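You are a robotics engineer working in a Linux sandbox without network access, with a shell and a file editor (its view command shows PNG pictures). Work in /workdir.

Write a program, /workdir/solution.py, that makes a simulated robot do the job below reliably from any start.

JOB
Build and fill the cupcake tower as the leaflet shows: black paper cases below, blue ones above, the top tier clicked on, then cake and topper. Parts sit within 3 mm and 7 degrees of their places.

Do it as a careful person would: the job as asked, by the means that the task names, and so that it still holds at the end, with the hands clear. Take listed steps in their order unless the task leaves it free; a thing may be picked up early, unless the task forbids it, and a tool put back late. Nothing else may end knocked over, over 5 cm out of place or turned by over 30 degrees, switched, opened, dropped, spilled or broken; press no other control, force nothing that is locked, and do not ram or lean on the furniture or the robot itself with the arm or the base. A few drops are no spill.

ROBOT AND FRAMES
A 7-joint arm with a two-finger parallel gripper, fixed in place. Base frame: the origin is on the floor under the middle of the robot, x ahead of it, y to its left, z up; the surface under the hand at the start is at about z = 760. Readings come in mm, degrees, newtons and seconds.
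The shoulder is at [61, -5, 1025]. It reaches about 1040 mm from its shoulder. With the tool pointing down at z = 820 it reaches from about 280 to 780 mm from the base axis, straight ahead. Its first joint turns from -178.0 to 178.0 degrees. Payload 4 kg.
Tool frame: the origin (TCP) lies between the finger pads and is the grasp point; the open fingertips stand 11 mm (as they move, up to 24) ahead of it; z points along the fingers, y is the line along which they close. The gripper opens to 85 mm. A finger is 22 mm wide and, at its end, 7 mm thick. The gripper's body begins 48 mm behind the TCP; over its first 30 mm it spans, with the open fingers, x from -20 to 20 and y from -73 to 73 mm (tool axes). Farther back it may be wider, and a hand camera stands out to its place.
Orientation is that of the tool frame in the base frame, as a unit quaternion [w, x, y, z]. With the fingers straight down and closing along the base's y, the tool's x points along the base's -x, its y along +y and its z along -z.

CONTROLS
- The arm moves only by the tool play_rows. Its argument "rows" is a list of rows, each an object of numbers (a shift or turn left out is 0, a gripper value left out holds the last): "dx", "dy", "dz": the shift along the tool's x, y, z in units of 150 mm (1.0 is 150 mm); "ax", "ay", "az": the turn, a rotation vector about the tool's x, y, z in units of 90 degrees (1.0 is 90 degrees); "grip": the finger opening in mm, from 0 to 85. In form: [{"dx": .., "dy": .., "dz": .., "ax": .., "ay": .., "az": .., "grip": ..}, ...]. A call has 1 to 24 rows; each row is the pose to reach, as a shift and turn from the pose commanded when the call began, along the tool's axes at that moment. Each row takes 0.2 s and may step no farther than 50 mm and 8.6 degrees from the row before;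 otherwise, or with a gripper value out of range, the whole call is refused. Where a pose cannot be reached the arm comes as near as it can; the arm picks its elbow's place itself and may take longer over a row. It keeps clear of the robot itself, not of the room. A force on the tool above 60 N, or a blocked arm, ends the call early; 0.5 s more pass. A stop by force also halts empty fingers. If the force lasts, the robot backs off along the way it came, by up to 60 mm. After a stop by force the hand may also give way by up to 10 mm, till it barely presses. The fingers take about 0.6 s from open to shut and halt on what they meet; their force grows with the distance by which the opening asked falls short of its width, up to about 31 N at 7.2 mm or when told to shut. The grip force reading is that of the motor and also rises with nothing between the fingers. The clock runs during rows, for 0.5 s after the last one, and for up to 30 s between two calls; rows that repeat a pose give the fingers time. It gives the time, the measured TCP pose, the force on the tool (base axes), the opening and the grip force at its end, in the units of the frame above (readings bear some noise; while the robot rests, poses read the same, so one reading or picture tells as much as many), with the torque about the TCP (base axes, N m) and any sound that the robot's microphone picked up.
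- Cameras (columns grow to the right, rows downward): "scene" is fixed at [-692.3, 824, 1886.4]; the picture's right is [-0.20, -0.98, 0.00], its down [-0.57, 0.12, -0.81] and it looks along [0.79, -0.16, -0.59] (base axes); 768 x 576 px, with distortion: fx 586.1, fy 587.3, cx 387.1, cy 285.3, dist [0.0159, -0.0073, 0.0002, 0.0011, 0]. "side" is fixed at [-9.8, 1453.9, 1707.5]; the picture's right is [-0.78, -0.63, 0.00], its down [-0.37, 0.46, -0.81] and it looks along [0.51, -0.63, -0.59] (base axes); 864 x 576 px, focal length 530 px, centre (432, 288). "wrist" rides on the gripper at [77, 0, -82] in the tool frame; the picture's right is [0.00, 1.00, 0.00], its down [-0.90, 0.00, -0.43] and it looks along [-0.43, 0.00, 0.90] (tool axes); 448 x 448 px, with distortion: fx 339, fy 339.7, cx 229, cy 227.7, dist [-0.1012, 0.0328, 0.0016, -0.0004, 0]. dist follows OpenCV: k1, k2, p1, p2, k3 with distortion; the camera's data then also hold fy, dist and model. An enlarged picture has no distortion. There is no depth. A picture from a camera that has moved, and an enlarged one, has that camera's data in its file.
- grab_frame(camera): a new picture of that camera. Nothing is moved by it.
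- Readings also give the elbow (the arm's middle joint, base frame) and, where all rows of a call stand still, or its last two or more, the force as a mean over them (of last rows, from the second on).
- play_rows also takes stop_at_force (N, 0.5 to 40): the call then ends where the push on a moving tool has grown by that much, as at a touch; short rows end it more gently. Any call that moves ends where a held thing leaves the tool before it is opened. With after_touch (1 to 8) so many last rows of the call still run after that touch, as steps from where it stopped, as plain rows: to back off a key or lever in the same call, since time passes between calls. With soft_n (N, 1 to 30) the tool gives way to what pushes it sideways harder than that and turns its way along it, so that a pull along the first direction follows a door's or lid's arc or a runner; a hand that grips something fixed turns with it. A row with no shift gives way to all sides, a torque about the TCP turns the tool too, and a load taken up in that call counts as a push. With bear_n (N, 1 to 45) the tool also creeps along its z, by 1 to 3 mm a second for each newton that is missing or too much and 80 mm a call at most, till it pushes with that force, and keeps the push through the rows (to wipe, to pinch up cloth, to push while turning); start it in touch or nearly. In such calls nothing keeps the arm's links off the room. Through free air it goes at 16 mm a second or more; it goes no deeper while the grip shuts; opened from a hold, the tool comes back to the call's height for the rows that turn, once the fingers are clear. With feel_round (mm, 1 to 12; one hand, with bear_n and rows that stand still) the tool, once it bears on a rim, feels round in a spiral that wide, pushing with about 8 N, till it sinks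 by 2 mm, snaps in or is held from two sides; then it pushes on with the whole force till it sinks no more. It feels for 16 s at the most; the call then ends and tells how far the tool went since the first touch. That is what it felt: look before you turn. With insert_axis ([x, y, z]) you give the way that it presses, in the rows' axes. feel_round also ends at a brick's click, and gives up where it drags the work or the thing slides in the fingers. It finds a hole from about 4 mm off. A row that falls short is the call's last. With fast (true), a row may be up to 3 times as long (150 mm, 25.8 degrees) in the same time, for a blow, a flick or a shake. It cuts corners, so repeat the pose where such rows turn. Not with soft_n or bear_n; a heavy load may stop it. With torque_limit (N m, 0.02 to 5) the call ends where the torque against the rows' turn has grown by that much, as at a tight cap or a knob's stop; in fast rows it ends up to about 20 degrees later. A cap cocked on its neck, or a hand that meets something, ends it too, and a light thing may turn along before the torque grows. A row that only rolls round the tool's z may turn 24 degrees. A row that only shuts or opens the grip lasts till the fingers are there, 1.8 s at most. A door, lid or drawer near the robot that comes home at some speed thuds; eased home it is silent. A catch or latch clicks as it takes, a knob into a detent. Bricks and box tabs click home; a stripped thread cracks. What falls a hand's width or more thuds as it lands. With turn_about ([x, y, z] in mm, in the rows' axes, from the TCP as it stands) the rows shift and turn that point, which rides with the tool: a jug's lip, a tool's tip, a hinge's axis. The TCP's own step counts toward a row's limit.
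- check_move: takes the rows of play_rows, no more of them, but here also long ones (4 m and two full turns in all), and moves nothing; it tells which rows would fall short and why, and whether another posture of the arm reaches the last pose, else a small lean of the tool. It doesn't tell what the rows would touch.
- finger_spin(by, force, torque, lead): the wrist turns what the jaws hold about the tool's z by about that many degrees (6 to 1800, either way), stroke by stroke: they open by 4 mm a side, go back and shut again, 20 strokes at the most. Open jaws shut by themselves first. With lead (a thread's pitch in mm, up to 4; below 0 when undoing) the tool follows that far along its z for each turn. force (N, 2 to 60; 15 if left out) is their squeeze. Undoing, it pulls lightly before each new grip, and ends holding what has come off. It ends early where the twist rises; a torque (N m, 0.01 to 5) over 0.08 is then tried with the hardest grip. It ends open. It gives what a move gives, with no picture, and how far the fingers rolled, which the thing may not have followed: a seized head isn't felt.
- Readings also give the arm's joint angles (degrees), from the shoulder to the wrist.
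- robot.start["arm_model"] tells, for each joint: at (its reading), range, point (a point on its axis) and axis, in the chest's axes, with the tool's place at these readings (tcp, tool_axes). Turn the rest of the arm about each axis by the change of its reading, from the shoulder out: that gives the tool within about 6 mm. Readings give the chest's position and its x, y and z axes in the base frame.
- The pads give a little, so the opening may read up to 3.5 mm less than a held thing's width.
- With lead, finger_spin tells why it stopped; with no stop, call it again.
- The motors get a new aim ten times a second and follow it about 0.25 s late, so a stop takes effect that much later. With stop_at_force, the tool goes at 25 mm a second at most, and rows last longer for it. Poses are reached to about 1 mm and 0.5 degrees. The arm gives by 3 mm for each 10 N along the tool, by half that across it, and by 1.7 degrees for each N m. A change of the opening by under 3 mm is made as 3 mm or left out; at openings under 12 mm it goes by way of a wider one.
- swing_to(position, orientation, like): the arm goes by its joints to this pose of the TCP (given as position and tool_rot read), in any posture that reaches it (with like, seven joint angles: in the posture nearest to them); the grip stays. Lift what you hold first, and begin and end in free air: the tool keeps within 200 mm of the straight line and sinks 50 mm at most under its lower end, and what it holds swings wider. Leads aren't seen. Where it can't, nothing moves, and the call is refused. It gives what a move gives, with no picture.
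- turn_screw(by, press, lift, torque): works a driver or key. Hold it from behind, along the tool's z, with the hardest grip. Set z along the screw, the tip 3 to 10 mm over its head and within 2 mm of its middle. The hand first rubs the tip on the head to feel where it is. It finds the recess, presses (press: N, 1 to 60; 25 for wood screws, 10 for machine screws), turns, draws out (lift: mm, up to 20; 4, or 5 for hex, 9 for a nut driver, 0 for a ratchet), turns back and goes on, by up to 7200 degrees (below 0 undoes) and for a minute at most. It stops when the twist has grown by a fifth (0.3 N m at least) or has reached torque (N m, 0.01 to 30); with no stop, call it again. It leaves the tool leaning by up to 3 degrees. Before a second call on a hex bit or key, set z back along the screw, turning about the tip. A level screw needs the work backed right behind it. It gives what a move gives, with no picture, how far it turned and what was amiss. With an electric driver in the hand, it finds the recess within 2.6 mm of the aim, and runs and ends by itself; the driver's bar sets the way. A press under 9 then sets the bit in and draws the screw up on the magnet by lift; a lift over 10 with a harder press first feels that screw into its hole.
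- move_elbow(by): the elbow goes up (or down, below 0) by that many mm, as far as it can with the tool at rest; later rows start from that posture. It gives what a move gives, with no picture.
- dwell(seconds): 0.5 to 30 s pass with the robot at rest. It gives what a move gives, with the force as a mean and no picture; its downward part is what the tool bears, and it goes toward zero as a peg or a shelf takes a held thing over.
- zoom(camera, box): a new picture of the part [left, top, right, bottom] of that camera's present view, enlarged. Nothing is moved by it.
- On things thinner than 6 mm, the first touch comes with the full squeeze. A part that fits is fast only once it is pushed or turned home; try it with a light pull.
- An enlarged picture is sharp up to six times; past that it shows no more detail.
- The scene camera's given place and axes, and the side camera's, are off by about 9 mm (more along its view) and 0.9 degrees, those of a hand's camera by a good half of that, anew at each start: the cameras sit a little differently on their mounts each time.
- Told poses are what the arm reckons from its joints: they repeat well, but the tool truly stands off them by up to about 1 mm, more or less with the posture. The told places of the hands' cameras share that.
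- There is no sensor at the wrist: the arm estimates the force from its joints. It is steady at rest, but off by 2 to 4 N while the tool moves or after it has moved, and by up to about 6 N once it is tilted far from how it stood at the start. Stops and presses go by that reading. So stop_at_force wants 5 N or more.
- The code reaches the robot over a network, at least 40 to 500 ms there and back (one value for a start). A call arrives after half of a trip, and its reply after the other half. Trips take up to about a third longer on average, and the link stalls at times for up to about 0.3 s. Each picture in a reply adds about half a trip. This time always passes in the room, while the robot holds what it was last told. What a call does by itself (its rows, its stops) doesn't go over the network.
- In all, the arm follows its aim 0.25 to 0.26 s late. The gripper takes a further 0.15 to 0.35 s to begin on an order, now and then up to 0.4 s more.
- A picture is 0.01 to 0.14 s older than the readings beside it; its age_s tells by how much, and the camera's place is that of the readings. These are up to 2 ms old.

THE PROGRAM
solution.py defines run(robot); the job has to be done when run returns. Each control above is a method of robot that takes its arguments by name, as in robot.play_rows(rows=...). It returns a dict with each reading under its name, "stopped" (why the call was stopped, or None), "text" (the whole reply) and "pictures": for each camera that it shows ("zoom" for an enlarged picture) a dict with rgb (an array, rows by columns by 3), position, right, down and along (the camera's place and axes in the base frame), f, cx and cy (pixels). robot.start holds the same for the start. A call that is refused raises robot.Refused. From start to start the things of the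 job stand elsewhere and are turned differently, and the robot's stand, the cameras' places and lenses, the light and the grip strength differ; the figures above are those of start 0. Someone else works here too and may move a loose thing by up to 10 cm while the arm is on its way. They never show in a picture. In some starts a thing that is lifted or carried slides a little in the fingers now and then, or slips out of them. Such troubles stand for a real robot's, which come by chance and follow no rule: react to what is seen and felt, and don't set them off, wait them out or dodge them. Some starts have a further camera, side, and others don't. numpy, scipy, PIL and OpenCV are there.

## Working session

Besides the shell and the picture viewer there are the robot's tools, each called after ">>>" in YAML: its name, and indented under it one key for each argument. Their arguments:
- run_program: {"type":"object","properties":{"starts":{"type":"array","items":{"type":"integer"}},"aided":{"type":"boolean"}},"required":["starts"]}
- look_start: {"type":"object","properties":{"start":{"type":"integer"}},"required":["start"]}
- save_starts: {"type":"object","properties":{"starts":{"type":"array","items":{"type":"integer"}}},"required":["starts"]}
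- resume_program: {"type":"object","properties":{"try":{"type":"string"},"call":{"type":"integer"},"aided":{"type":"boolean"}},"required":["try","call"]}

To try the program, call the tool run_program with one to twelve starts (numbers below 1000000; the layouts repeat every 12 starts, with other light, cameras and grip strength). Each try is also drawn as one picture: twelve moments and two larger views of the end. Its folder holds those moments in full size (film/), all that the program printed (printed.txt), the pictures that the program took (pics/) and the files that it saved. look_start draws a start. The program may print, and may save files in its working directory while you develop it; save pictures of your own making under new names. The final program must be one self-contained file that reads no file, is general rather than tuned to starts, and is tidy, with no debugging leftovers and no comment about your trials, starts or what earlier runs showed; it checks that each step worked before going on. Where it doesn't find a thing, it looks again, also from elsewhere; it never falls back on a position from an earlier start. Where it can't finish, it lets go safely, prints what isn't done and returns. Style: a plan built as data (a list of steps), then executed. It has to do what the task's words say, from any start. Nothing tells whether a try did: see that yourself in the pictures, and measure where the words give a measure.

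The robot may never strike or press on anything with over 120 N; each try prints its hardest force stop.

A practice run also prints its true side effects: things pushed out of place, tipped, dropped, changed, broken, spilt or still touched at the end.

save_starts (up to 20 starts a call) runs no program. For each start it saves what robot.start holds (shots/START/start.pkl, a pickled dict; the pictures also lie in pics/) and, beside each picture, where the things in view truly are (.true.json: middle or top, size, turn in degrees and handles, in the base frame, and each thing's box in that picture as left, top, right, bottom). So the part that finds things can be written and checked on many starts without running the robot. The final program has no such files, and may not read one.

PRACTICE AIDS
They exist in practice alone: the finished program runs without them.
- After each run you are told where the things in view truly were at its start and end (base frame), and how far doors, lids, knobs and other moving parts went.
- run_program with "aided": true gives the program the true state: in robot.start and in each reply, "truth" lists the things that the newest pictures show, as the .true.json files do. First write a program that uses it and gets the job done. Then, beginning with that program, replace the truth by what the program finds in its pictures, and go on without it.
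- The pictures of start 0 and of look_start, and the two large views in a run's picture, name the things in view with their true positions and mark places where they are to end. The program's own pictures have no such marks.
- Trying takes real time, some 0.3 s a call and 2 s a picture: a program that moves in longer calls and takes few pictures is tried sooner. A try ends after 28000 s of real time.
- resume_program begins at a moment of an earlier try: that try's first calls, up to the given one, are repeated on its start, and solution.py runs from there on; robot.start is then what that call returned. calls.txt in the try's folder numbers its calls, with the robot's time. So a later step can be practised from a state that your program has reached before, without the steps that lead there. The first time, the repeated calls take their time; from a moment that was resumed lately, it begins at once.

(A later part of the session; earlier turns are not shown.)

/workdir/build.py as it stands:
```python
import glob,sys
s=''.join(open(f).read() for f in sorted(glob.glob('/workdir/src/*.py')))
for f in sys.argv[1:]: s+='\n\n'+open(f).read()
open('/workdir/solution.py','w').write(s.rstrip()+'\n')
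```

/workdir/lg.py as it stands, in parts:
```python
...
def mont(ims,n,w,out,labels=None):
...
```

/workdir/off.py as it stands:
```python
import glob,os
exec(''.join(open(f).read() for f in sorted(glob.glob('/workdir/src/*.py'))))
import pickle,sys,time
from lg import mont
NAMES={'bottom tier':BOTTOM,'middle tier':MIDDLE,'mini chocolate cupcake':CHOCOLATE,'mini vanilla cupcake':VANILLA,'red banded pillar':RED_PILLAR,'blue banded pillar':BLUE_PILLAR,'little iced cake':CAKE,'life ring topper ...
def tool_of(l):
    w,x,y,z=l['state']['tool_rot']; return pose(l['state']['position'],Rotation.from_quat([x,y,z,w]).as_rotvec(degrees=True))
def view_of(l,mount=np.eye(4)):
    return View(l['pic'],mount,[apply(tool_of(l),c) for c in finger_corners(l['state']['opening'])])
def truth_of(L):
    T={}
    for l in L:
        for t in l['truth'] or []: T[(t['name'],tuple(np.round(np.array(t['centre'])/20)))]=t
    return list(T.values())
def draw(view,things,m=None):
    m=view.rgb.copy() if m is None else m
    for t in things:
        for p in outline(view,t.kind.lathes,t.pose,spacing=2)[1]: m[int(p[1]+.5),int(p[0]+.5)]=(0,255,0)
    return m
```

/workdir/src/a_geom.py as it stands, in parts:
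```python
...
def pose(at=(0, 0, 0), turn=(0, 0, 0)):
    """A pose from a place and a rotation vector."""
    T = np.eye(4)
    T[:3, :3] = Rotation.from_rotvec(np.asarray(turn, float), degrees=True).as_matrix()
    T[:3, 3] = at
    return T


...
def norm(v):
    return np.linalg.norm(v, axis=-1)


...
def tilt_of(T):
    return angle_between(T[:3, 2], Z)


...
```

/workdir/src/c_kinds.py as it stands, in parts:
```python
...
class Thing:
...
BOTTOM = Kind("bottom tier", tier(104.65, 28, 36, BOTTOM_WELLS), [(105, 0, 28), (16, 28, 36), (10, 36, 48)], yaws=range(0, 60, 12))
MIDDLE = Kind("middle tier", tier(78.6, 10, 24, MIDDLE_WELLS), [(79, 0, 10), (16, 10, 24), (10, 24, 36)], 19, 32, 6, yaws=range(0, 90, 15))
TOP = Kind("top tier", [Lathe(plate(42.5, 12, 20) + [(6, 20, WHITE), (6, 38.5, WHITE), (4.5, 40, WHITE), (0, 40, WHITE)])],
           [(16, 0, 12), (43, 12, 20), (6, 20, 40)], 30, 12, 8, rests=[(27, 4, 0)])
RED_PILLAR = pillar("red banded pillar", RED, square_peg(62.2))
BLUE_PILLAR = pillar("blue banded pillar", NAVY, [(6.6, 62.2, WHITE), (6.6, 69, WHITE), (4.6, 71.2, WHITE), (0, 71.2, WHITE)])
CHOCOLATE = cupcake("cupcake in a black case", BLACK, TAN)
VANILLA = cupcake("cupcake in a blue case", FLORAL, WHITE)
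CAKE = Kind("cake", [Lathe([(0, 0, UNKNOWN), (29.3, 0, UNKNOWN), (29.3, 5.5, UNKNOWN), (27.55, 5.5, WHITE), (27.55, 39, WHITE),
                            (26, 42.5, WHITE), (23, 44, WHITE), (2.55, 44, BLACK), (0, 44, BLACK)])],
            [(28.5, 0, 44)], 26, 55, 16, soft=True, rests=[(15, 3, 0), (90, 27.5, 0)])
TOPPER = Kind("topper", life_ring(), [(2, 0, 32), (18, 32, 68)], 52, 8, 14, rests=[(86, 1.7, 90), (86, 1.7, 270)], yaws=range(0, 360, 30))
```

>>> run_program:
  starts: [24,25,26,27,28,29,30,31,32,33,34,35]
  aided: true

```text
start 24: the program crashed; ended at 134 s after 48 calls; force stops 0; side effects: none; picture: runs/008_start24/film.png
truly, at the start (base frame, mm): bottom tier middle [424.0, 473.0, 784.0], turned -43.0 degrees; mini chocolate cupcake middle [163.0, 811.0, 793.0], turned -79.0 degrees; mini chocolate cupcake middle [272.0, 705.0, 793.0], turned -42.0 degrees; mini chocolate cupcake middle [119.0, 661.0, 793.0], turned -17.0 degrees; mini chocolate cupcake middle [297.0, 603.0, 793.0], turned 36.0 degrees; mini chocolate cupcake middle [26.0, 704.0, 793.0], turned 47.0 degrees; mini chocolate cupcake middle [166.0, 596.0, 793.0], turned -34.0 degrees; mini vanilla cupcake middle [217.0, 758.0, 793.0], turned -67.0 degrees; mini vanilla cupcake middle [110.0, 756.0, 793.0], turned -30.0 degrees; mini vanilla cupcake middle [219.0, 650.0, 793.0], turned -63.0 degrees; mini vanilla cupcake middle [196.0, 523.0, 793.0], turned 65.0 degrees; red banded pillar middle [537.0, 206.0, 806.0], turned 37.0 degrees; blue banded pillar middle [409.0, 278.0, 795.0], turned 32.0 degrees; middle tier middle [605.0, 307.0, 787.0], turned -46.0 degrees; little iced cake middle [583.0, 139.0, 791.0], turned 9.0 degrees; life ring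 topper middle [654.0, 94.0, 804.0], turned -46.0 degrees
truly, at the end (base frame, mm): bottom tier middle [424.0, 473.0, 784.0], turned -43.0 degrees; mini chocolate cupcake middle [163.0, 811.0, 793.0], turned -79.0 degrees; mini chocolate cupcake middle [272.0, 705.0, 793.0], turned -42.0 degrees; mini chocolate cupcake middle [119.0, 661.0, 793.0], turned -17.0 degrees; mini chocolate cupcake middle [297.0, 603.0, 793.0], turned 36.0 degrees; mini chocolate cupcake middle [26.0, 704.0, 793.0], turned 47.0 degrees; mini chocolate cupcake middle [166.0, 596.0, 793.0], turned -34.0 degrees; mini vanilla cupcake middle [217.0, 758.0, 793.0], turned -67.0 degrees; mini vanilla cupcake middle [110.0, 756.0, 793.0], turned -30.0 degrees; mini vanilla cupcake middle [219.0, 650.0, 793.0], turned -63.0 degrees; mini vanilla cupcake middle [196.0, 523.0, 793.0], turned 65.0 degrees; red banded pillar middle [537.0, 206.0, 806.0], turned 37.0 degrees; blue banded pillar middle [409.0, 278.0, 795.0], turned 32.0 degrees; middle tier middle [605.0, 307.0, 787.0], turned -46.0 degrees; little iced cake middle [583.0, 139.0, 791.0], turned 9.0 degrees; life ring topper middle [654.0, 94.0, 804.0], turned -46.0 degrees
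16 things
Traceback (most recent call last):
  File "solution.py", line 953, in run
    TAG[0]=t.kind.name; eyes.views_from([(t.middle,-60,50,240),(t.middle,60,50,240)] + [(t.middle,60,25,200)]*(tilt_of(t.pose)>10),t)
                                                                                       ~~~~~~~~~~~~~~~~~~~~~~^^~~~~~~~~~~~~~~~~~~~
TypeError: can't multiply sequence by non-int of type 'numpy.bool'

start 25: the program crashed; ended at 121 s after 48 calls; force stops 0; side effects: none; picture: runs/008_start25/film.png
truly, at the start (base frame, mm): bottom tier middle [438.0, 496.0, 784.0], turned -46.0 degrees; mini chocolate cupcake middle [314.0, 622.0, 793.0], turned -50.0 degrees; mini chocolate cupcake middle [271.0, 695.0, 793.0], turned -48.0 degrees; mini chocolate cupcake middle [164.0, 703.0, 793.0], turned -81.0 degrees; mini chocolate cupcake middle [262.0, 588.0, 793.0], turned -44.0 degrees; mini chocolate cupcake middle [52.0, 690.0, 793.0], turned 85.0 degrees; mini chocolate cupcake middle [113.0, 616.0, 793.0], turned 156.0 degrees; mini vanilla cupcake middle [222.0, 753.0, 793.0], turned -73.0 degrees; mini vanilla cupcake middle [136.0, 819.0, 793.0], turned -89.0 degrees; mini vanilla cupcake middle [213.0, 645.0, 793.0], turned -69.0 degrees; mini vanilla cupcake middle [208.0, 501.0, 793.0], turned 170.0 degrees; red banded pillar middle [456.0, 244.0, 806.0], turned 88.0 degrees; blue banded pillar middle [525.0, 205.0, 804.0], turned -43.0 degrees; middle tier middle [595.0, 310.0, 787.0], turned -43.0 degrees; little iced cake middle [570.0, 129.0, 791.0], turned 106.0 degrees; life ring topper middle [655.0, 100.0, 804.0], turned -43.0 degrees
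truly, at the end (base frame, mm): bottom tier middle [438.0, 496.0, 784.0], turned -46.0 degrees; mini chocolate cupcake middle [314.0, 622.0, 793.0], turned -50.0 degrees; mini chocolate cupcake middle [271.0, 695.0, 793.0], turned -48.0 degrees; mini chocolate cupcake middle [164.0, 703.0, 793.0], turned -81.0 degrees; mini chocolate cupcake middle [262.0, 588.0, 793.0], turned -44.0 degrees; mini chocolate cupcake middle [52.0, 690.0, 793.0], turned 85.0 degrees; mini chocolate cupcake middle [113.0, 616.0, 793.0], turned 156.0 degrees; mini vanilla cupcake middle [222.0, 753.0, 793.0], turned -73.0 degrees; mini vanilla cupcake middle [136.0, 819.0, 793.0], turned -89.0 degrees; mini vanilla cupcake middle [213.0, 645.0, 793.0], turned -69.0 degrees; mini vanilla cupcake middle [208.0, 501.0, 793.0], turned 170.0 degrees; red banded pillar middle [456.0, 244.0, 806.0], turned 88.0 degrees; blue banded pillar middle [525.0, 205.0, 804.0], turned -43.0 degrees; middle tier middle [595.0, 310.0, 787.0], turned -43.0 degrees; little iced cake middle [570.0, 129.0, 791.0], turned 106.0 degrees; life ring topper middle [655.0, 100.0, 804.0], turned -43.0 degrees
16 things
Traceback (most recent call last):
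  File "solution.py", line 953, in run
    TAG[0]=t.kind.name; eyes.views_from([(t.middle,-60,50,240),(t.middle,60,50,240)] + [(t.middle,60,25,200)]*(tilt_of(t.pose)>10),t)
                                                                                       ~~~~~~~~~~~~~~~~~~~~~~^^~~~~~~~~~~~~~~~~~~~
TypeError: can't multiply sequence by non-int of type 'numpy.bool'

start 26: the program crashed; ended at 59 s after 30 calls; force stops 0; side effects: none; picture: runs/008_start26/film.png
truly, at the start (base frame, mm): bottom tier middle [492.0, 411.0, 784.0], turned -43.0 degrees; mini chocolate cupcake middle [177.0, 581.0, 793.0], turned -140.0 degrees; mini chocolate cupcake middle [329.0, 623.0, 793.0], turned 144.0 degrees; mini chocolate cupcake middle [227.0, 642.0, 793.0], turned -76.0 degrees; mini chocolate cupcake middle [369.0, 539.0, 793.0], turned 13.0 degrees; mini chocolate cupcake middle [75.0, 629.0, 793.0], turned 81.0 degrees; mini chocolate cupcake middle [227.0, 535.0, 793.0], turned -35.0 degrees; mini vanilla cupcake middle [281.0, 696.0, 793.0], turned -68.0 degrees; mini vanilla cupcake middle [146.0, 788.0, 781.0], turned 88.0 degrees; mini vanilla cupcake middle [123.0, 701.0, 793.0], turned -157.0 degrees; mini vanilla cupcake middle [323.0, 470.0, 793.0], turned -29.0 degrees; red banded pillar middle [541.0, 192.0, 806.0], turned 51.0 degrees; blue banded pillar middle [605.0, 123.0, 804.0], turned -48.0 degrees; middle tier middle [685.0, 220.0, 787.0], turned -48.0 degrees; little iced cake middle [695.0, 78.0, 791.0], turned -48.0 degrees; life ring topper middle [724.0, 5.0, 804.0], turned -48.0 degrees
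truly, at the end (base frame, mm): bottom tier middle [492.0, 411.0, 784.0], turned -43.0 degrees; mini chocolate cupcake middle [177.0, 581.0, 793.0], turned -140.0 degrees; mini chocolate cupcake middle [329.0, 623.0, 793.0], turned 144.0 degrees; mini chocolate cupcake middle [227.0, 642.0, 793.0], turned -76.0 degrees; mini chocolate cupcake middle [369.0, 539.0, 793.0], turned 13.0 degrees; mini chocolate cupcake middle [75.0, 629.0, 793.0], turned 81.0 degrees; mini chocolate cupcake middle [227.0, 535.0, 793.0], turned -35.0 degrees; mini vanilla cupcake middle [281.0, 696.0, 793.0], turned -68.0 degrees; mini vanilla cupcake middle [146.0, 788.0, 781.0], turned 88.0 degrees; mini vanilla cupcake middle [123.0, 701.0, 793.0], turned -157.0 degrees; mini vanilla cupcake middle [323.0, 470.0, 793.0], turned -29.0 degrees; red banded pillar middle [541.0, 192.0, 806.0], turned 51.0 degrees; blue banded pillar middle [605.0, 123.0, 804.0], turned -48.0 degrees; middle tier middle [685.0, 220.0, 787.0], turned -48.0 degrees; little iced cake middle [695.0, 78.0, 791.0], turned -48.0 degrees; life ring topper middle [724.0, 5.0, 804.0], turned -48.0 degrees
17 things
Traceback (most recent call last):
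  File "solution.py", line 953, in run
    TAG[0]=t.kind.name; eyes.views_from([(t.middle,-60,50,240),(t.middle,60,50,240)] + [(t.middle,60,25,200)]*(tilt_of(t.pose)>10),t)
                                                                                       ~~~~~~~~~~~~~~~~~~~~~~^^~~~~~~~~~~~~~~~~~~~
TypeError: can't multiply sequence by non-int of type 'numpy.bool'

start 27: the program crashed; ended at 123 s after 48 calls; force stops 0; side effects: none; picture: runs/008_start27/film.png
truly, at the start (base frame, mm): bottom tier middle [366.0, 477.0, 784.0], turned -44.0 degrees; mini chocolate cupcake middle [100.0, 807.0, 793.0], turned -84.0 degrees; mini chocolate cupcake middle [199.0, 692.0, 793.0], turned -47.0 degrees; mini chocolate cupcake middle [28.0, 654.0, 793.0], turned 17.0 degrees; mini chocolate cupcake middle [190.0, 584.0, 793.0], turned -43.0 degrees; mini chocolate cupcake middle [-53.0, 787.0, 781.0], turned -138.0 degrees; mini chocolate cupcake middle [83.0, 593.0, 793.0], turned -39.0 degrees; mini vanilla cupcake middle [149.0, 749.0, 793.0], turned -72.0 degrees; mini vanilla cupcake middle [70.0, 726.0, 793.0], turned -153.0 degrees; mini vanilla cupcake middle [141.0, 642.0, 793.0], turned -68.0 degrees; mini vanilla cupcake middle [157.0, 508.0, 793.0], turned -52.0 degrees; red banded pillar middle [406.0, 250.0, 806.0], turned 46.0 degrees; blue banded pillar middle [448.0, 221.0, 804.0], turned -45.0 degrees; middle tier middle [521.0, 323.0, 787.0], turned -45.0 degrees; little iced cake middle [475.0, 132.0, 788.0], turned 95.0 degrees; life ring topper middle [573.0, 111.0, 804.0], turned -45.0 degrees
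truly, at the end (base frame, mm): bottom tier middle [366.0, 477.0, 784.0], turned -44.0 degrees; mini chocolate cupcake middle [100.0, 807.0, 793.0], turned -84.0 degrees; mini chocolate cupcake middle [199.0, 692.0, 793.0], turned -47.0 degrees; mini chocolate cupcake middle [28.0, 654.0, 793.0], turned 17.0 degrees; mini chocolate cupcake middle [190.0, 584.0, 793.0], turned -43.0 degrees; mini chocolate cupcake middle [-53.0, 787.0, 781.0], turned -138.0 degrees; mini chocolate cupcake middle [83.0, 593.0, 793.0], turned -39.0 degrees; mini vanilla cupcake middle [149.0, 749.0, 793.0], turned -72.0 degrees; mini vanilla cupcake middle [70.0, 726.0, 793.0], turned -153.0 degrees; mini vanilla cupcake middle [141.0, 642.0, 793.0], turned -68.0 degrees; mini vanilla cupcake middle [157.0, 508.0, 793.0], turned -52.0 degrees; red banded pillar middle [406.0, 250.0, 806.0], turned 46.0 degrees; blue banded pillar middle [448.0, 221.0, 804.0], turned -45.0 degrees; middle tier middle [521.0, 323.0, 787.0], turned -45.0 degrees; little iced cake middle [475.0, 132.0, 788.0], turned 95.0 degrees; life ring topper middle [573.0, 111.0, 804.0], turned -45.0 degrees
14 things
Traceback (most recent call last):
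  File "solution.py", line 953, in run
    TAG[0]=t.kind.name; eyes.views_from([(t.middle,-60,50,240),(t.middle,60,50,240)] + [(t.middle,60,25,200)]*(tilt_of(t.pose)>10),t)
                                                                                       ~~~~~~~~~~~~~~~~~~~~~~^^~~~~~~~~~~~~~~~~~~~
TypeError: can't multiply sequence by non-int of type 'numpy.bool'

start 28: the program crashed; ended at 52 s after 30 calls; force stops 0; side effects: none; picture: runs/008_start28/film.png
truly, at the start (base frame, mm): bottom tier middle [463.0, 449.0, 784.0], turned -46.0 degrees; mini chocolate cupcake middle [180.0, 664.0, 793.0], turned -127.0 degrees; mini chocolate cupcake middle [296.0, 666.0, 793.0], turned -44.0 degrees; mini chocolate cupcake middle [196.0, 526.0, 793.0], turned -66.0 degrees; mini chocolate cupcake middle [341.0, 593.0, 793.0], turned 49.0 degrees; mini chocolate cupcake middle [39.0, 670.0, 793.0], turned -10.0 degrees; mini chocolate cupcake middle [127.0, 620.0, 793.0], turned -139.0 degrees; mini vanilla cupcake middle [243.0, 721.0, 793.0], turned -69.0 degrees; mini vanilla cupcake middle [136.0, 723.0, 793.0], turned -32.0 degrees; mini vanilla cupcake middle [272.0, 563.0, 793.0], turned -15.0 degrees; mini vanilla cupcake middle [280.0, 438.0, 781.0], turned 38.0 degrees; red banded pillar middle [486.0, 231.0, 806.0], turned -179.0 degrees; blue banded pillar middle [542.0, 194.0, 804.0], turned -36.0 degrees; middle tier middle [631.0, 269.0, 787.0], turned -43.0 degrees; little iced cake middle [608.0, 87.0, 791.0], turned -23.0 degrees; life ring topper middle [691.0, 59.0, 804.0], turned -43.0 degrees
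truly, at the end (base frame, mm): bottom tier middle [463.0, 449.0, 784.0], turned -46.0 degrees; mini chocolate cupcake middle [180.0, 664.0, 793.0], turned -127.0 degrees; mini chocolate cupcake middle [296.0, 666.0, 793.0], turned -44.0 degrees; mini chocolate cupcake middle [196.0, 526.0, 793.0], turned -66.0 degrees; mini chocolate cupcake middle [341.0, 593.0, 793.0], turned 49.0 degrees; mini chocolate cupcake middle [39.0, 670.0, 793.0], turned -10.0 degrees; mini chocolate cupcake middle [127.0, 620.0, 793.0], turned -139.0 degrees; mini vanilla cupcake middle [243.0, 721.0, 793.0], turned -69.0 degrees; mini vanilla cupcake middle [136.0, 723.0, 793.0], turned -32.0 degrees; mini vanilla cupcake middle [272.0, 563.0, 793.0], turned -15.0 degrees; mini vanilla cupcake middle [280.0, 438.0, 781.0], turned 38.0 degrees; red banded pillar middle [486.0, 231.0, 806.0], turned -179.0 degrees; blue banded pillar middle [542.0, 194.0, 804.0], turned -36.0 degrees; middle tier middle [631.0, 269.0, 787.0], turned -43.0 degrees; little iced cake middle [608.0, 87.0, 791.0], turned -23.0 degrees; life ring topper middle [691.0, 59.0, 804.0], turned -43.0 degrees
17 things
Traceback (most recent call last):
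  File "solution.py", line 953, in run
    TAG[0]=t.kind.name; eyes.views_from([(t.middle,-60,50,240),(t.middle,60,50,240)] + [(t.middle,60,25,200)]*(tilt_of(t.pose)>10),t)
                                                                                       ~~~~~~~~~~~~~~~~~~~~~~^^~~~~~~~~~~~~~~~~~~~
TypeError: can't multiply sequence by non-int of type 'numpy.bool'

start 29: the program crashed; ended at 111 s after 48 calls; force stops 0; side effects: none; picture: runs/008_start29/film.png
truly, at the start (base frame, mm): bottom tier middle [388.0, 460.0, 784.0], turned -51.0 degrees; mini chocolate cupcake middle [-21.0, 694.0, 793.0], turned -89.0 degrees; mini chocolate cupcake middle [205.0, 669.0, 793.0], turned -44.0 degrees; mini chocolate cupcake middle [79.0, 642.0, 793.0], turned 56.0 degrees; mini chocolate cupcake middle [200.0, 551.0, 793.0], turned -178.0 degrees; mini chocolate cupcake middle [47.0, 729.0, 793.0], turned -61.0 degrees; mini chocolate cupcake middle [95.0, 564.0, 793.0], turned -36.0 degrees; mini vanilla cupcake middle [153.0, 724.0, 793.0], turned -69.0 degrees; mini vanilla cupcake middle [21.0, 599.0, 793.0], turned 67.0 degrees; mini vanilla cupcake middle [150.0, 616.0, 793.0], turned -65.0 degrees; mini vanilla cupcake middle [143.0, 498.0, 793.0], turned 70.0 degrees; red banded pillar middle [493.0, 157.0, 806.0], turned 129.0 degrees; blue banded pillar middle [628.0, 172.0, 804.0], turned -100.0 degrees; middle tier middle [554.0, 279.0, 787.0], turned -45.0 degrees; little iced cake middle [412.0, 227.0, 791.0], turned 49.0 degrees; life ring topper middle [605.0, 67.0, 804.0], turned -45.0 degrees
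truly, at the end (base frame, mm): bottom tier middle [388.0, 460.0, 784.0], turned -51.0 degrees; mini chocolate cupcake middle [-21.0, 694.0, 793.0], turned -89.0 degrees; mini chocolate cupcake middle [205.0, 669.0, 793.0], turned -44.0 degrees; mini chocolate cupcake middle [79.0, 642.0, 793.0], turned 56.0 degrees; mini chocolate cupcake middle [200.0, 551.0, 793.0], turned -178.0 degrees; mini chocolate cupcake middle [47.0, 729.0, 793.0], turned -61.0 degrees; mini chocolate cupcake middle [95.0, 564.0, 793.0], turned -36.0 degrees; mini vanilla cupcake middle [153.0, 724.0, 793.0], turned -69.0 degrees; mini vanilla cupcake middle [21.0, 599.0, 793.0], turned 67.0 degrees; mini vanilla cupcake middle [150.0, 616.0, 793.0], turned -65.0 degrees; mini vanilla cupcake middle [143.0, 498.0, 793.0], turned 70.0 degrees; red banded pillar middle [493.0, 157.0, 806.0], turned 129.0 degrees; blue banded pillar middle [628.0, 172.0, 804.0], turned -100.0 degrees; middle tier middle [554.0, 279.0, 787.0], turned -45.0 degrees; little iced cake middle [412.0, 227.0, 791.0], turned 49.0 degrees; life ring topper middle [605.0, 67.0, 804.0], turned -45.0 degrees
16 things
Traceback (most recent call last):
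  File "solution.py", line 953, in run
    TAG[0]=t.kind.name; eyes.views_from([(t.middle,-60,50,240),(t.middle,60,50,240)] + [(t.middle,60,25,200)]*(tilt_of(t.pose)>10),t)
                                                                                       ~~~~~~~~~~~~~~~~~~~~~~^^~~~~~~~~~~~~~~~~~~~
TypeError: can't multiply sequence by non-int of type 'numpy.bool'

start 30: the program crashed; ended at 74 s after 35 calls; force stops 0; side effects: none; picture: runs/008_start30/film.png
truly, at the start (base frame, mm): bottom tier middle [347.0, 477.0, 784.0], turned -122.0 degrees; mini chocolate cupcake middle [80.0, 810.0, 793.0], turned -77.0 degrees; mini chocolate cupcake middle [192.0, 707.0, 793.0], turned -40.0 degrees; mini chocolate cupcake middle [85.0, 702.0, 793.0], turned -73.0 degrees; mini chocolate cupcake middle [215.0, 618.0, 793.0], turned 131.0 degrees; mini chocolate cupcake middle [-14.0, 675.0, 793.0], turned -11.0 degrees; mini chocolate cupcake middle [64.0, 567.0, 793.0], turned 70.0 degrees; mini vanilla cupcake middle [136.0, 759.0, 793.0], turned -65.0 degrees; mini vanilla cupcake middle [0.0, 780.0, 793.0], turned -161.0 degrees; mini vanilla cupcake middle [117.0, 624.0, 793.0], turned 32.0 degrees; mini vanilla cupcake middle [158.0, 544.0, 793.0], turned 53.0 degrees; red banded pillar middle [395.0, 253.0, 806.0], turned -46.0 degrees; blue banded pillar middle [430.0, 200.0, 804.0], turned 106.0 degrees; middle tier middle [516.0, 307.0, 787.0], turned -46.0 degrees; little iced cake middle [487.0, 161.0, 791.0], turned -136.0 degrees; life ring topper middle [563.0, 94.0, 804.0], turned -46.0 degrees
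truly, at the end (base frame, mm): bottom tier middle [347.0, 477.0, 784.0], turned -122.0 degrees; mini chocolate cupcake middle [80.0, 810.0, 793.0], turned -77.0 degrees; mini chocolate cupcake middle [192.0, 707.0, 793.0], turned -40.0 degrees; mini chocolate cupcake middle [85.0, 702.0, 793.0], turned -73.0 degrees; mini chocolate cupcake middle [215.0, 618.0, 793.0], turned 131.0 degrees; mini chocolate cupcake middle [-14.0, 675.0, 793.0], turned -11.0 degrees; mini chocolate cupcake middle [64.0, 567.0, 793.0], turned 70.0 degrees; mini vanilla cupcake middle [136.0, 759.0, 793.0], turned -65.0 degrees; mini vanilla cupcake middle [0.0, 780.0, 793.0], turned -161.0 degrees; mini vanilla cupcake middle [117.0, 624.0, 793.0], turned 32.0 degrees; mini vanilla cupcake middle [158.0, 544.0, 793.0], turned 53.0 degrees; red banded pillar middle [395.0, 253.0, 806.0], turned -46.0 degrees; blue banded pillar middle [430.0, 200.0, 804.0], turned 106.0 degrees; middle tier middle [516.0, 307.0, 787.0], turned -46.0 degrees; little iced cake middle [487.0, 161.0, 791.0], turned -136.0 degrees; life ring topper middle [563.0, 94.0, 804.0], turned -46.0 degrees
17 things
Traceback (most recent call last):
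  File "solution.py", line 953, in run
    TAG[0]=t.kind.name; eyes.views_from([(t.middle,-60,50,240),(t.middle,60,50,240)] + [(t.middle,60,25,200)]*(tilt_of(t.pose)>10),t)
                                                                                       ~~~~~~~~~~~~~~~~~~~~~~^^~~~~~~~~~~~~~~~~~~~
TypeError: can't multiply sequence by non-int of type 'numpy.bool'

start 31: the program crashed; ended at 69 s after 32 calls; force stops 0; side effects: none; picture: runs/008_start31/film.png
truly, at the start (base frame, mm): bottom tier middle [525.0, 10.0, 784.0], turned -92.0 degrees; mini chocolate cupcake middle [591.0, 419.0, 793.0], turned -125.0 degrees; mini chocolate cupcake middle [591.0, 267.0, 793.0], turned -88.0 degrees; mini chocolate cupcake middle [407.0, 459.0, 793.0], turned 169.0 degrees; mini chocolate cupcake middle [538.0, 193.0, 793.0], turned 91.0 degrees; mini chocolate cupcake middle [408.0, 373.0, 793.0], turned 5.0 degrees; mini chocolate cupcake middle [429.0, 282.0, 793.0], turned 1.0 degrees; mini vanilla cupcake middle [505.0, 367.0, 793.0], turned 173.0 degrees; mini vanilla cupcake middle [513.0, 440.0, 793.0], turned 118.0 degrees; mini vanilla cupcake middle [515.0, 267.0, 793.0], turned -109.0 degrees; mini vanilla cupcake middle [434.0, 164.0, 793.0], turned 10.0 degrees; red banded pillar middle [426.0, -185.0, 806.0], turned 127.0 degrees; blue banded pillar middle [413.0, -256.0, 804.0], turned 60.0 degrees; middle tier middle [537.0, -225.0, 787.0], turned -93.0 degrees; little iced cake middle [445.0, -333.0, 791.0], turned -93.0 degrees; life ring topper middle [415.0, -405.0, 804.0], turned -93.0 degrees
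truly, at the end (base frame, mm): bottom tier middle [525.0, 10.0, 784.0], turned -92.0 degrees; mini chocolate cupcake middle [591.0, 419.0, 793.0], turned -125.0 degrees; mini chocolate cupcake middle [591.0, 267.0, 793.0], turned -88.0 degrees; mini chocolate cupcake middle [407.0, 459.0, 793.0], turned 169.0 degrees; mini chocolate cupcake middle [538.0, 193.0, 793.0], turned 91.0 degrees; mini chocolate cupcake middle [408.0, 373.0, 793.0], turned 5.0 degrees; mini chocolate cupcake middle [429.0, 282.0, 793.0], turned 1.0 degrees; mini vanilla cupcake middle [505.0, 367.0, 793.0], turned 173.0 degrees; mini vanilla cupcake middle [513.0, 440.0, 793.0], turned 118.0 degrees; mini vanilla cupcake middle [515.0, 267.0, 793.0], turned -109.0 degrees; mini vanilla cupcake middle [434.0, 164.0, 793.0], turned 10.0 degrees; red banded pillar middle [426.0, -185.0, 806.0], turned 127.0 degrees; blue banded pillar middle [413.0, -256.0, 804.0], turned 60.0 degrees; middle tier middle [537.0, -225.0, 787.0], turned -93.0 degrees; little iced cake middle [445.0, -333.0, 791.0], turned -93.0 degrees; life ring topper middle [415.0, -405.0, 804.0], turned -93.0 degrees
17 things
Traceback (most recent call last):
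  File "solution.py", line 953, in run
    TAG[0]=t.kind.name; eyes.views_from([(t.middle,-60,50,240),(t.middle,60,50,240)] + [(t.middle,60,25,200)]*(tilt_of(t.pose)>10),t)
                                                                                       ~~~~~~~~~~~~~~~~~~~~~~^^~~~~~~~~~~~~~~~~~~~
TypeError: can't multiply sequence by non-int of type 'numpy.bool'

start 32: the program crashed; ended at 110 s after 48 calls; force stops 0; side effects: none; picture: runs/008_start32/film.png
truly, at the start (base frame, mm): bottom tier middle [444.0, 476.0, 784.0], turned -47.0 degrees; mini chocolate cupcake middle [192.0, 785.0, 793.0], turned -80.0 degrees; mini chocolate cupcake middle [300.0, 678.0, 793.0], turned -43.0 degrees; mini chocolate cupcake middle [184.0, 667.0, 793.0], turned -110.0 degrees; mini chocolate cupcake middle [298.0, 557.0, 793.0], turned 45.0 degrees; mini chocolate cupcake middle [65.0, 687.0, 793.0], turned 47.0 degrees; mini chocolate cupcake middle [140.0, 564.0, 793.0], turned -72.0 degrees; mini vanilla cupcake middle [246.0, 731.0, 793.0], turned -68.0 degrees; mini vanilla cupcake middle [138.0, 731.0, 793.0], turned -31.0 degrees; mini vanilla cupcake middle [246.0, 624.0, 793.0], turned -64.0 degrees; mini vanilla cupcake middle [246.0, 516.0, 793.0], turned -27.0 degrees; red banded pillar middle [566.0, 144.0, 806.0], turned -87.0 degrees; blue banded pillar middle [757.0, 61.0, 776.0], turned -134.0 degrees; middle tier middle [599.0, 295.0, 787.0], turned -45.0 degrees; little iced cake middle [648.0, 155.0, 791.0], turned 134.0 degrees; life ring topper middle [650.0, 83.0, 804.0], turned -45.0 degrees
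truly, at the end (base frame, mm): bottom tier middle [444.0, 476.0, 784.0], turned -47.0 degrees; mini chocolate cupcake middle [192.0, 785.0, 793.0], turned -80.0 degrees; mini chocolate cupcake middle [300.0, 678.0, 793.0], turned -43.0 degrees; mini chocolate cupcake middle [184.0, 667.0, 793.0], turned -110.0 degrees; mini chocolate cupcake middle [298.0, 557.0, 793.0], turned 45.0 degrees; mini chocolate cupcake middle [65.0, 687.0, 793.0], turned 47.0 degrees; mini chocolate cupcake middle [140.0, 564.0, 793.0], turned -72.0 degrees; mini vanilla cupcake middle [246.0, 731.0, 793.0], turned -68.0 degrees; mini vanilla cupcake middle [138.0, 731.0, 793.0], turned -31.0 degrees; mini vanilla cupcake middle [246.0, 624.0, 793.0], turned -64.0 degrees; mini vanilla cupcake middle [246.0, 516.0, 793.0], turned -27.0 degrees; red banded pillar middle [566.0, 144.0, 806.0], turned -87.0 degrees; blue banded pillar middle [757.0, 61.0, 776.0], turned -134.0 degrees; middle tier middle [599.0, 295.0, 787.0], turned -45.0 degrees; little iced cake middle [648.0, 155.0, 791.0], turned 134.0 degrees; life ring topper middle [650.0, 83.0, 804.0], turned -45.0 degrees
16 things
Traceback (most recent call last):
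  File "solution.py", line 953, in run
    TAG[0]=t.kind.name; eyes.views_from([(t.middle,-60,50,240),(t.middle,60,50,240)] + [(t.middle,60,25,200)]*(tilt_of(t.pose)>10),t)
                                                                                       ~~~~~~~~~~~~~~~~~~~~~~^^~~~~~~~~~~~~~~~~~~~
TypeError: can't multiply sequence by non-int of type 'numpy.bool'

start 33: the program crashed; ended at 113 s after 48 calls; force stops 0; side effects: none; picture: runs/008_start33/film.png
truly, at the start (base frame, mm): bottom tier middle [446.0, 415.0, 784.0], turned -45.0 degrees; mini chocolate cupcake middle [122.0, 746.0, 793.0], turned -79.0 degrees; mini chocolate cupcake middle [232.0, 641.0, 793.0], turned -42.0 degrees; mini chocolate cupcake middle [80.0, 581.0, 793.0], turned -17.0 degrees; mini chocolate cupcake middle [301.0, 548.0, 793.0], turned 37.0 degrees; mini chocolate cupcake middle [17.0, 636.0, 793.0], turned -71.0 degrees; mini chocolate cupcake middle [127.0, 531.0, 793.0], turned -34.0 degrees; mini vanilla cupcake middle [126.0, 638.0, 793.0], turned -171.0 degrees; mini vanilla cupcake middle [42.0, 703.0, 793.0], turned -129.0 degrees; mini vanilla cupcake middle [179.0, 586.0, 793.0], turned -63.0 degrees; mini vanilla cupcake middle [228.0, 406.0, 781.0], turned -175.0 degrees; red banded pillar middle [460.0, 162.0, 806.0], turned 102.0 degrees; blue banded pillar middle [533.0, 130.0, 804.0], turned -42.0 degrees; middle tier middle [601.0, 235.0, 787.0], turned -42.0 degrees; little iced cake middle [595.0, 64.0, 791.0], turned 172.0 degrees; life ring topper middle [663.0, 26.0, 804.0], turned -42.0 degrees
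truly, at the end (base frame, mm): bottom tier middle [446.0, 415.0, 784.0], turned -45.0 degrees; mini chocolate cupcake middle [122.0, 746.0, 793.0], turned -79.0 degrees; mini chocolate cupcake middle [232.0, 641.0, 793.0], turned -42.0 degrees; mini chocolate cupcake middle [80.0, 581.0, 793.0], turned -17.0 degrees; mini chocolate cupcake middle [301.0, 548.0, 793.0], turned 37.0 degrees; mini chocolate cupcake middle [17.0, 636.0, 793.0], turned -71.0 degrees; mini chocolate cupcake middle [127.0, 531.0, 793.0], turned -34.0 degrees; mini vanilla cupcake middle [126.0, 638.0, 793.0], turned -171.0 degrees; mini vanilla cupcake middle [42.0, 703.0, 793.0], turned -129.0 degrees; mini vanilla cupcake middle [179.0, 586.0, 793.0], turned -63.0 degrees; mini vanilla cupcake middle [228.0, 406.0, 781.0], turned -175.0 degrees; red banded pillar middle [460.0, 162.0, 806.0], turned 102.0 degrees; blue banded pillar middle [533.0, 130.0, 804.0], turned -42.0 degrees; middle tier middle [601.0, 235.0, 787.0], turned -42.0 degrees; little iced cake middle [595.0, 64.0, 791.0], turned 172.0 degrees; life ring topper middle [663.0, 26.0, 804.0], turned -42.0 degrees
16 things
Traceback (most recent call last):
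  File "solution.py", line 953, in run
    TAG[0]=t.kind.name; eyes.views_from([(t.middle,-60,50,240),(t.middle,60,50,240)] + [(t.middle,60,25,200)]*(tilt_of(t.pose)>10),t)
                                                                                       ~~~~~~~~~~~~~~~~~~~~~~^^~~~~~~~~~~~~~~~~~~~
TypeError: can't multiply sequence by non-int of type 'numpy.bool'

start 34: the program crashed; ended at 48 s after 30 calls; force stops 0; side effects: none; picture: runs/008_start34/film.png
truly, at the start (base frame, mm): bottom tier middle [507.0, 418.0, 784.0], turned -49.0 degrees; mini chocolate cupcake middle [178.0, 728.0, 793.0], turned 6.0 degrees; mini chocolate cupcake middle [326.0, 634.0, 793.0], turned -40.0 degrees; mini chocolate cupcake middle [219.0, 627.0, 793.0], turned -73.0 degrees; mini chocolate cupcake middle [362.0, 518.0, 793.0], turned -106.0 degrees; mini chocolate cupcake middle [153.0, 585.0, 793.0], turned -166.0 degrees; mini chocolate cupcake middle [210.0, 505.0, 793.0], turned 73.0 degrees; mini vanilla cupcake middle [269.0, 684.0, 793.0], turned -65.0 degrees; mini vanilla cupcake middle [36.0, 664.0, 781.0], turned 55.0 degrees; mini vanilla cupcake middle [275.0, 577.0, 793.0], turned -61.0 degrees; mini vanilla cupcake middle [297.0, 456.0, 793.0], turned -72.0 degrees; red banded pillar middle [543.0, 197.0, 806.0], turned -45.0 degrees; blue banded pillar middle [593.0, 115.0, 804.0], turned 135.0 degrees; middle tier middle [663.0, 252.0, 787.0], turned -45.0 degrees; little iced cake middle [655.0, 78.0, 791.0], turned -147.0 degrees; life ring topper middle [714.0, 40.0, 804.0], turned -45.0 degrees
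truly, at the end (base frame, mm): bottom tier middle [507.0, 418.0, 784.0], turned -49.0 degrees; mini chocolate cupcake middle [178.0, 728.0, 793.0], turned 6.0 degrees; mini chocolate cupcake middle [326.0, 634.0, 793.0], turned -40.0 degrees; mini chocolate cupcake middle [219.0, 627.0, 793.0], turned -73.0 degrees; mini chocolate cupcake middle [362.0, 518.0, 793.0], turned -106.0 degrees; mini chocolate cupcake middle [153.0, 585.0, 793.0], turned -166.0 degrees; mini chocolate cupcake middle [210.0, 505.0, 793.0], turned 73.0 degrees; mini vanilla cupcake middle [269.0, 684.0, 793.0], turned -65.0 degrees; mini vanilla cupcake middle [36.0, 664.0, 781.0], turned 55.0 degrees; mini vanilla cupcake middle [275.0, 577.0, 793.0], turned -61.0 degrees; mini vanilla cupcake middle [297.0, 456.0, 793.0], turned -72.0 degrees; red banded pillar middle [543.0, 197.0, 806.0], turned -45.0 degrees; blue banded pillar middle [593.0, 115.0, 804.0], turned 135.0 degrees; middle tier middle [663.0, 252.0, 787.0], turned -45.0 degrees; little iced cake middle [655.0, 78.0, 791.0], turned -147.0 degrees; life ring topper middle [714.0, 40.0, 804.0], turned -45.0 degrees
17 things
Traceback (most recent call last):
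  File "solution.py", line 953, in run
    TAG[0]=t.kind.name; eyes.views_from([(t.middle,-60,50,240),(t.middle,60,50,240)] + [(t.middle,60,25,200)]*(tilt_of(t.pose)>10),t)
                                                                                       ~~~~~~~~~~~~~~~~~~~~~~^^~~~~~~~~~~~~~~~~~~~
TypeError: can't multiply sequence by non-int of type 'numpy.bool'

start 35: the program crashed; ended at 63 s after 30 calls; force stops 0; side effects: none; picture: runs/008_start35/film.png
truly, at the start (base frame, mm): bottom tier middle [492.0, 429.0, 784.0], turned -43.0 degrees; mini chocolate cupcake middle [227.0, 750.0, 793.0], turned -80.0 degrees; mini chocolate cupcake middle [335.0, 642.0, 793.0], turned -43.0 degrees; mini chocolate cupcake middle [227.0, 642.0, 793.0], turned -76.0 degrees; mini chocolate cupcake middle [165.0, 565.0, 793.0], turned 39.0 degrees; mini chocolate cupcake middle [100.0, 603.0, 793.0], turned 114.0 degrees; mini chocolate cupcake middle [224.0, 479.0, 793.0], turned 30.0 degrees; mini vanilla cupcake middle [298.0, 448.0, 793.0], turned -50.0 degrees; mini vanilla cupcake middle [174.0, 696.0, 793.0], turned -31.0 degrees; mini vanilla cupcake middle [281.0, 588.0, 793.0], turned -64.0 degrees; mini vanilla cupcake middle [336.0, 519.0, 793.0], turned 171.0 degrees; red banded pillar middle [461.0, 260.0, 776.0], turned -132.0 degrees; blue banded pillar middle [577.0, 120.0, 804.0], turned 175.0 degrees; middle tier middle [652.0, 255.0, 787.0], turned -43.0 degrees; little iced cake middle [676.0, 114.0, 791.0], turned -43.0 degrees; life ring topper middle [712.0, 45.0, 804.0], turned -43.0 degrees
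truly, at the end (base frame, mm): bottom tier middle [492.0, 429.0, 784.0], turned -43.0 degrees; mini chocolate cupcake middle [227.0, 750.0, 793.0], turned -80.0 degrees; mini chocolate cupcake middle [335.0, 642.0, 793.0], turned -43.0 degrees; mini chocolate cupcake middle [227.0, 642.0, 793.0], turned -76.0 degrees; mini chocolate cupcake middle [165.0, 565.0, 793.0], turned 39.0 degrees; mini chocolate cupcake middle [100.0, 603.0, 793.0], turned 114.0 degrees; mini chocolate cupcake middle [224.0, 479.0, 793.0], turned 30.0 degrees; mini vanilla cupcake middle [298.0, 448.0, 793.0], turned -50.0 degrees; mini vanilla cupcake middle [174.0, 696.0, 793.0], turned -31.0 degrees; mini vanilla cupcake middle [281.0, 588.0, 793.0], turned -64.0 degrees; mini vanilla cupcake middle [336.0, 519.0, 793.0], turned 171.0 degrees; red banded pillar middle [461.0, 260.0, 776.0], turned -132.0 degrees; blue banded pillar middle [577.0, 120.0, 804.0], turned 175.0 degrees; middle tier middle [652.0, 255.0, 787.0], turned -43.0 degrees; little iced cake middle [676.0, 114.0, 791.0], turned -43.0 degrees; life ring topper middle [712.0, 45.0, 804.0], turned -43.0 degrees
17 things
Traceback (most recent call last):
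  File "solution.py", line 953, in run
    TAG[0]=t.kind.name; eyes.views_from([(t.middle,-60,50,240),(t.middle,60,50,240)] + [(t.middle,60,25,200)]*(tilt_of(t.pose)>10),t)
                                                                                       ~~~~~~~~~~~~~~~~~~~~~~^^~~~~~~~~~~~~~~~~~~~
TypeError: can't multiply sequence by non-int of type 'numpy.bool'
```

```bash
cd /workdir
cat >> off.py <<'EOF'
def load(d,tags=('survey',)):
    d=glob.glob(f'/workdir/runs/008_start{d}')[0] if isinstance(d,int) else d
    L=pickle.load(open(d+'/log.pkl','rb')); S=pickle.load(open(d+'/state.pkl','rb'))
    V=[view_of(l,S['mount']) for l in L if l['tag'] in tags]
    for v in V: v.white=S['white']
    return V,S,truth_of(L)
ALL=[MIDDLE,TOP,CAKE,RED_PILLAR,BLUE_PILLAR,TOPPER]+[CHOCOLATE]*6+[VANILLA]*4
KINDS={k.name:k for k in ALL+[BOTTOM]}
def report(found,TT):
    o=[]
    for f in found:
        m=f.middle; k=f.kind; t=min(TT,key=lambda t:norm(m[:2]-t['centre'][:2])); d=norm(m[:2]-t['centre'][:2])
        if k is TOP: o.append('top z%.1f t%d'%(f.pose[2,3],tilt_of(f.pose)))
        elif NAMES[t['name']] is not k or d>4 or abs(tilt_of(f.pose)-t['tilt'])>7 or t['tilt']>5: o.append('%s=%s d%d t%d/%d'%(k.name[-10:],t['name'][:8],d,tilt_of(f.pose),t['tilt']))
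    return o,[k.name for k in Counter(ALL)-Counter(f.kind for f in found)]
EOF
cat > o6.py <<'EOF'
from off import *
for st in range(24,36):
    V,S,TT=load(st); print(st,len(V),S['white'].round(2),*report([Thing(KINDS[n],T) for n,T in S['things'][1:]],TT))
V,S,TT=load(27); mont([v.rgb for v in V],6,280,'v/a.png')
EOF
python3 o6.py
```

```text
24 16 [1.   0.99 0.94] ['top z769.0 t0'] ['topper']
25 16 [1.   0.95 0.85] ['top z769.8 t0', ' blue case=mini van d2 t8/0'] ['topper']
26 8 [1.   0.94 0.83] ['top z768.5 t1', ' blue case=mini van d3 t77/81'] []
27 16 [1.   0.96 0.92] ['top z768.9 t1', 'cake=little i d0 t12/13'] ['blue banded pillar', 'topper', 'cupcake in a black case']
28 8 [1.   0.99 0.97] ['top z769.7 t1', ' blue case=mini van d3 t78/81'] []
29 16 [1.   0.99 0.94] ['top z767.2 t24'] ['topper']
30 8 [1.   0.98 0.94] ['top z769.6 t0'] []
31 8 [1.   0.98 0.93] [' blue case=mini van d0 t8/0', 'top z767.7 t25', 'topper=life rin d4 t13/3'] []
32 16 [1.   0.96 0.92] ['top z769.3 t0', 'black case=mini cho d1 t9/0', 'ded pillar=blue ban d1 t88/90'] ['topper']
33 16 [1.   0.99 0.96] ['top z768.8 t0', ' blue case=mini van d4 t77/81'] ['topper']
34 8 [1.   1.   0.99] ['top z768.6 t0', ' blue case=mini van d4 t77/81'] []
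35 8 [1.   1.   0.98] ['top z769.2 t1', ' blue case=mini van d1 t8/0', 'ded pillar=red band d6 t89/90'] []
```

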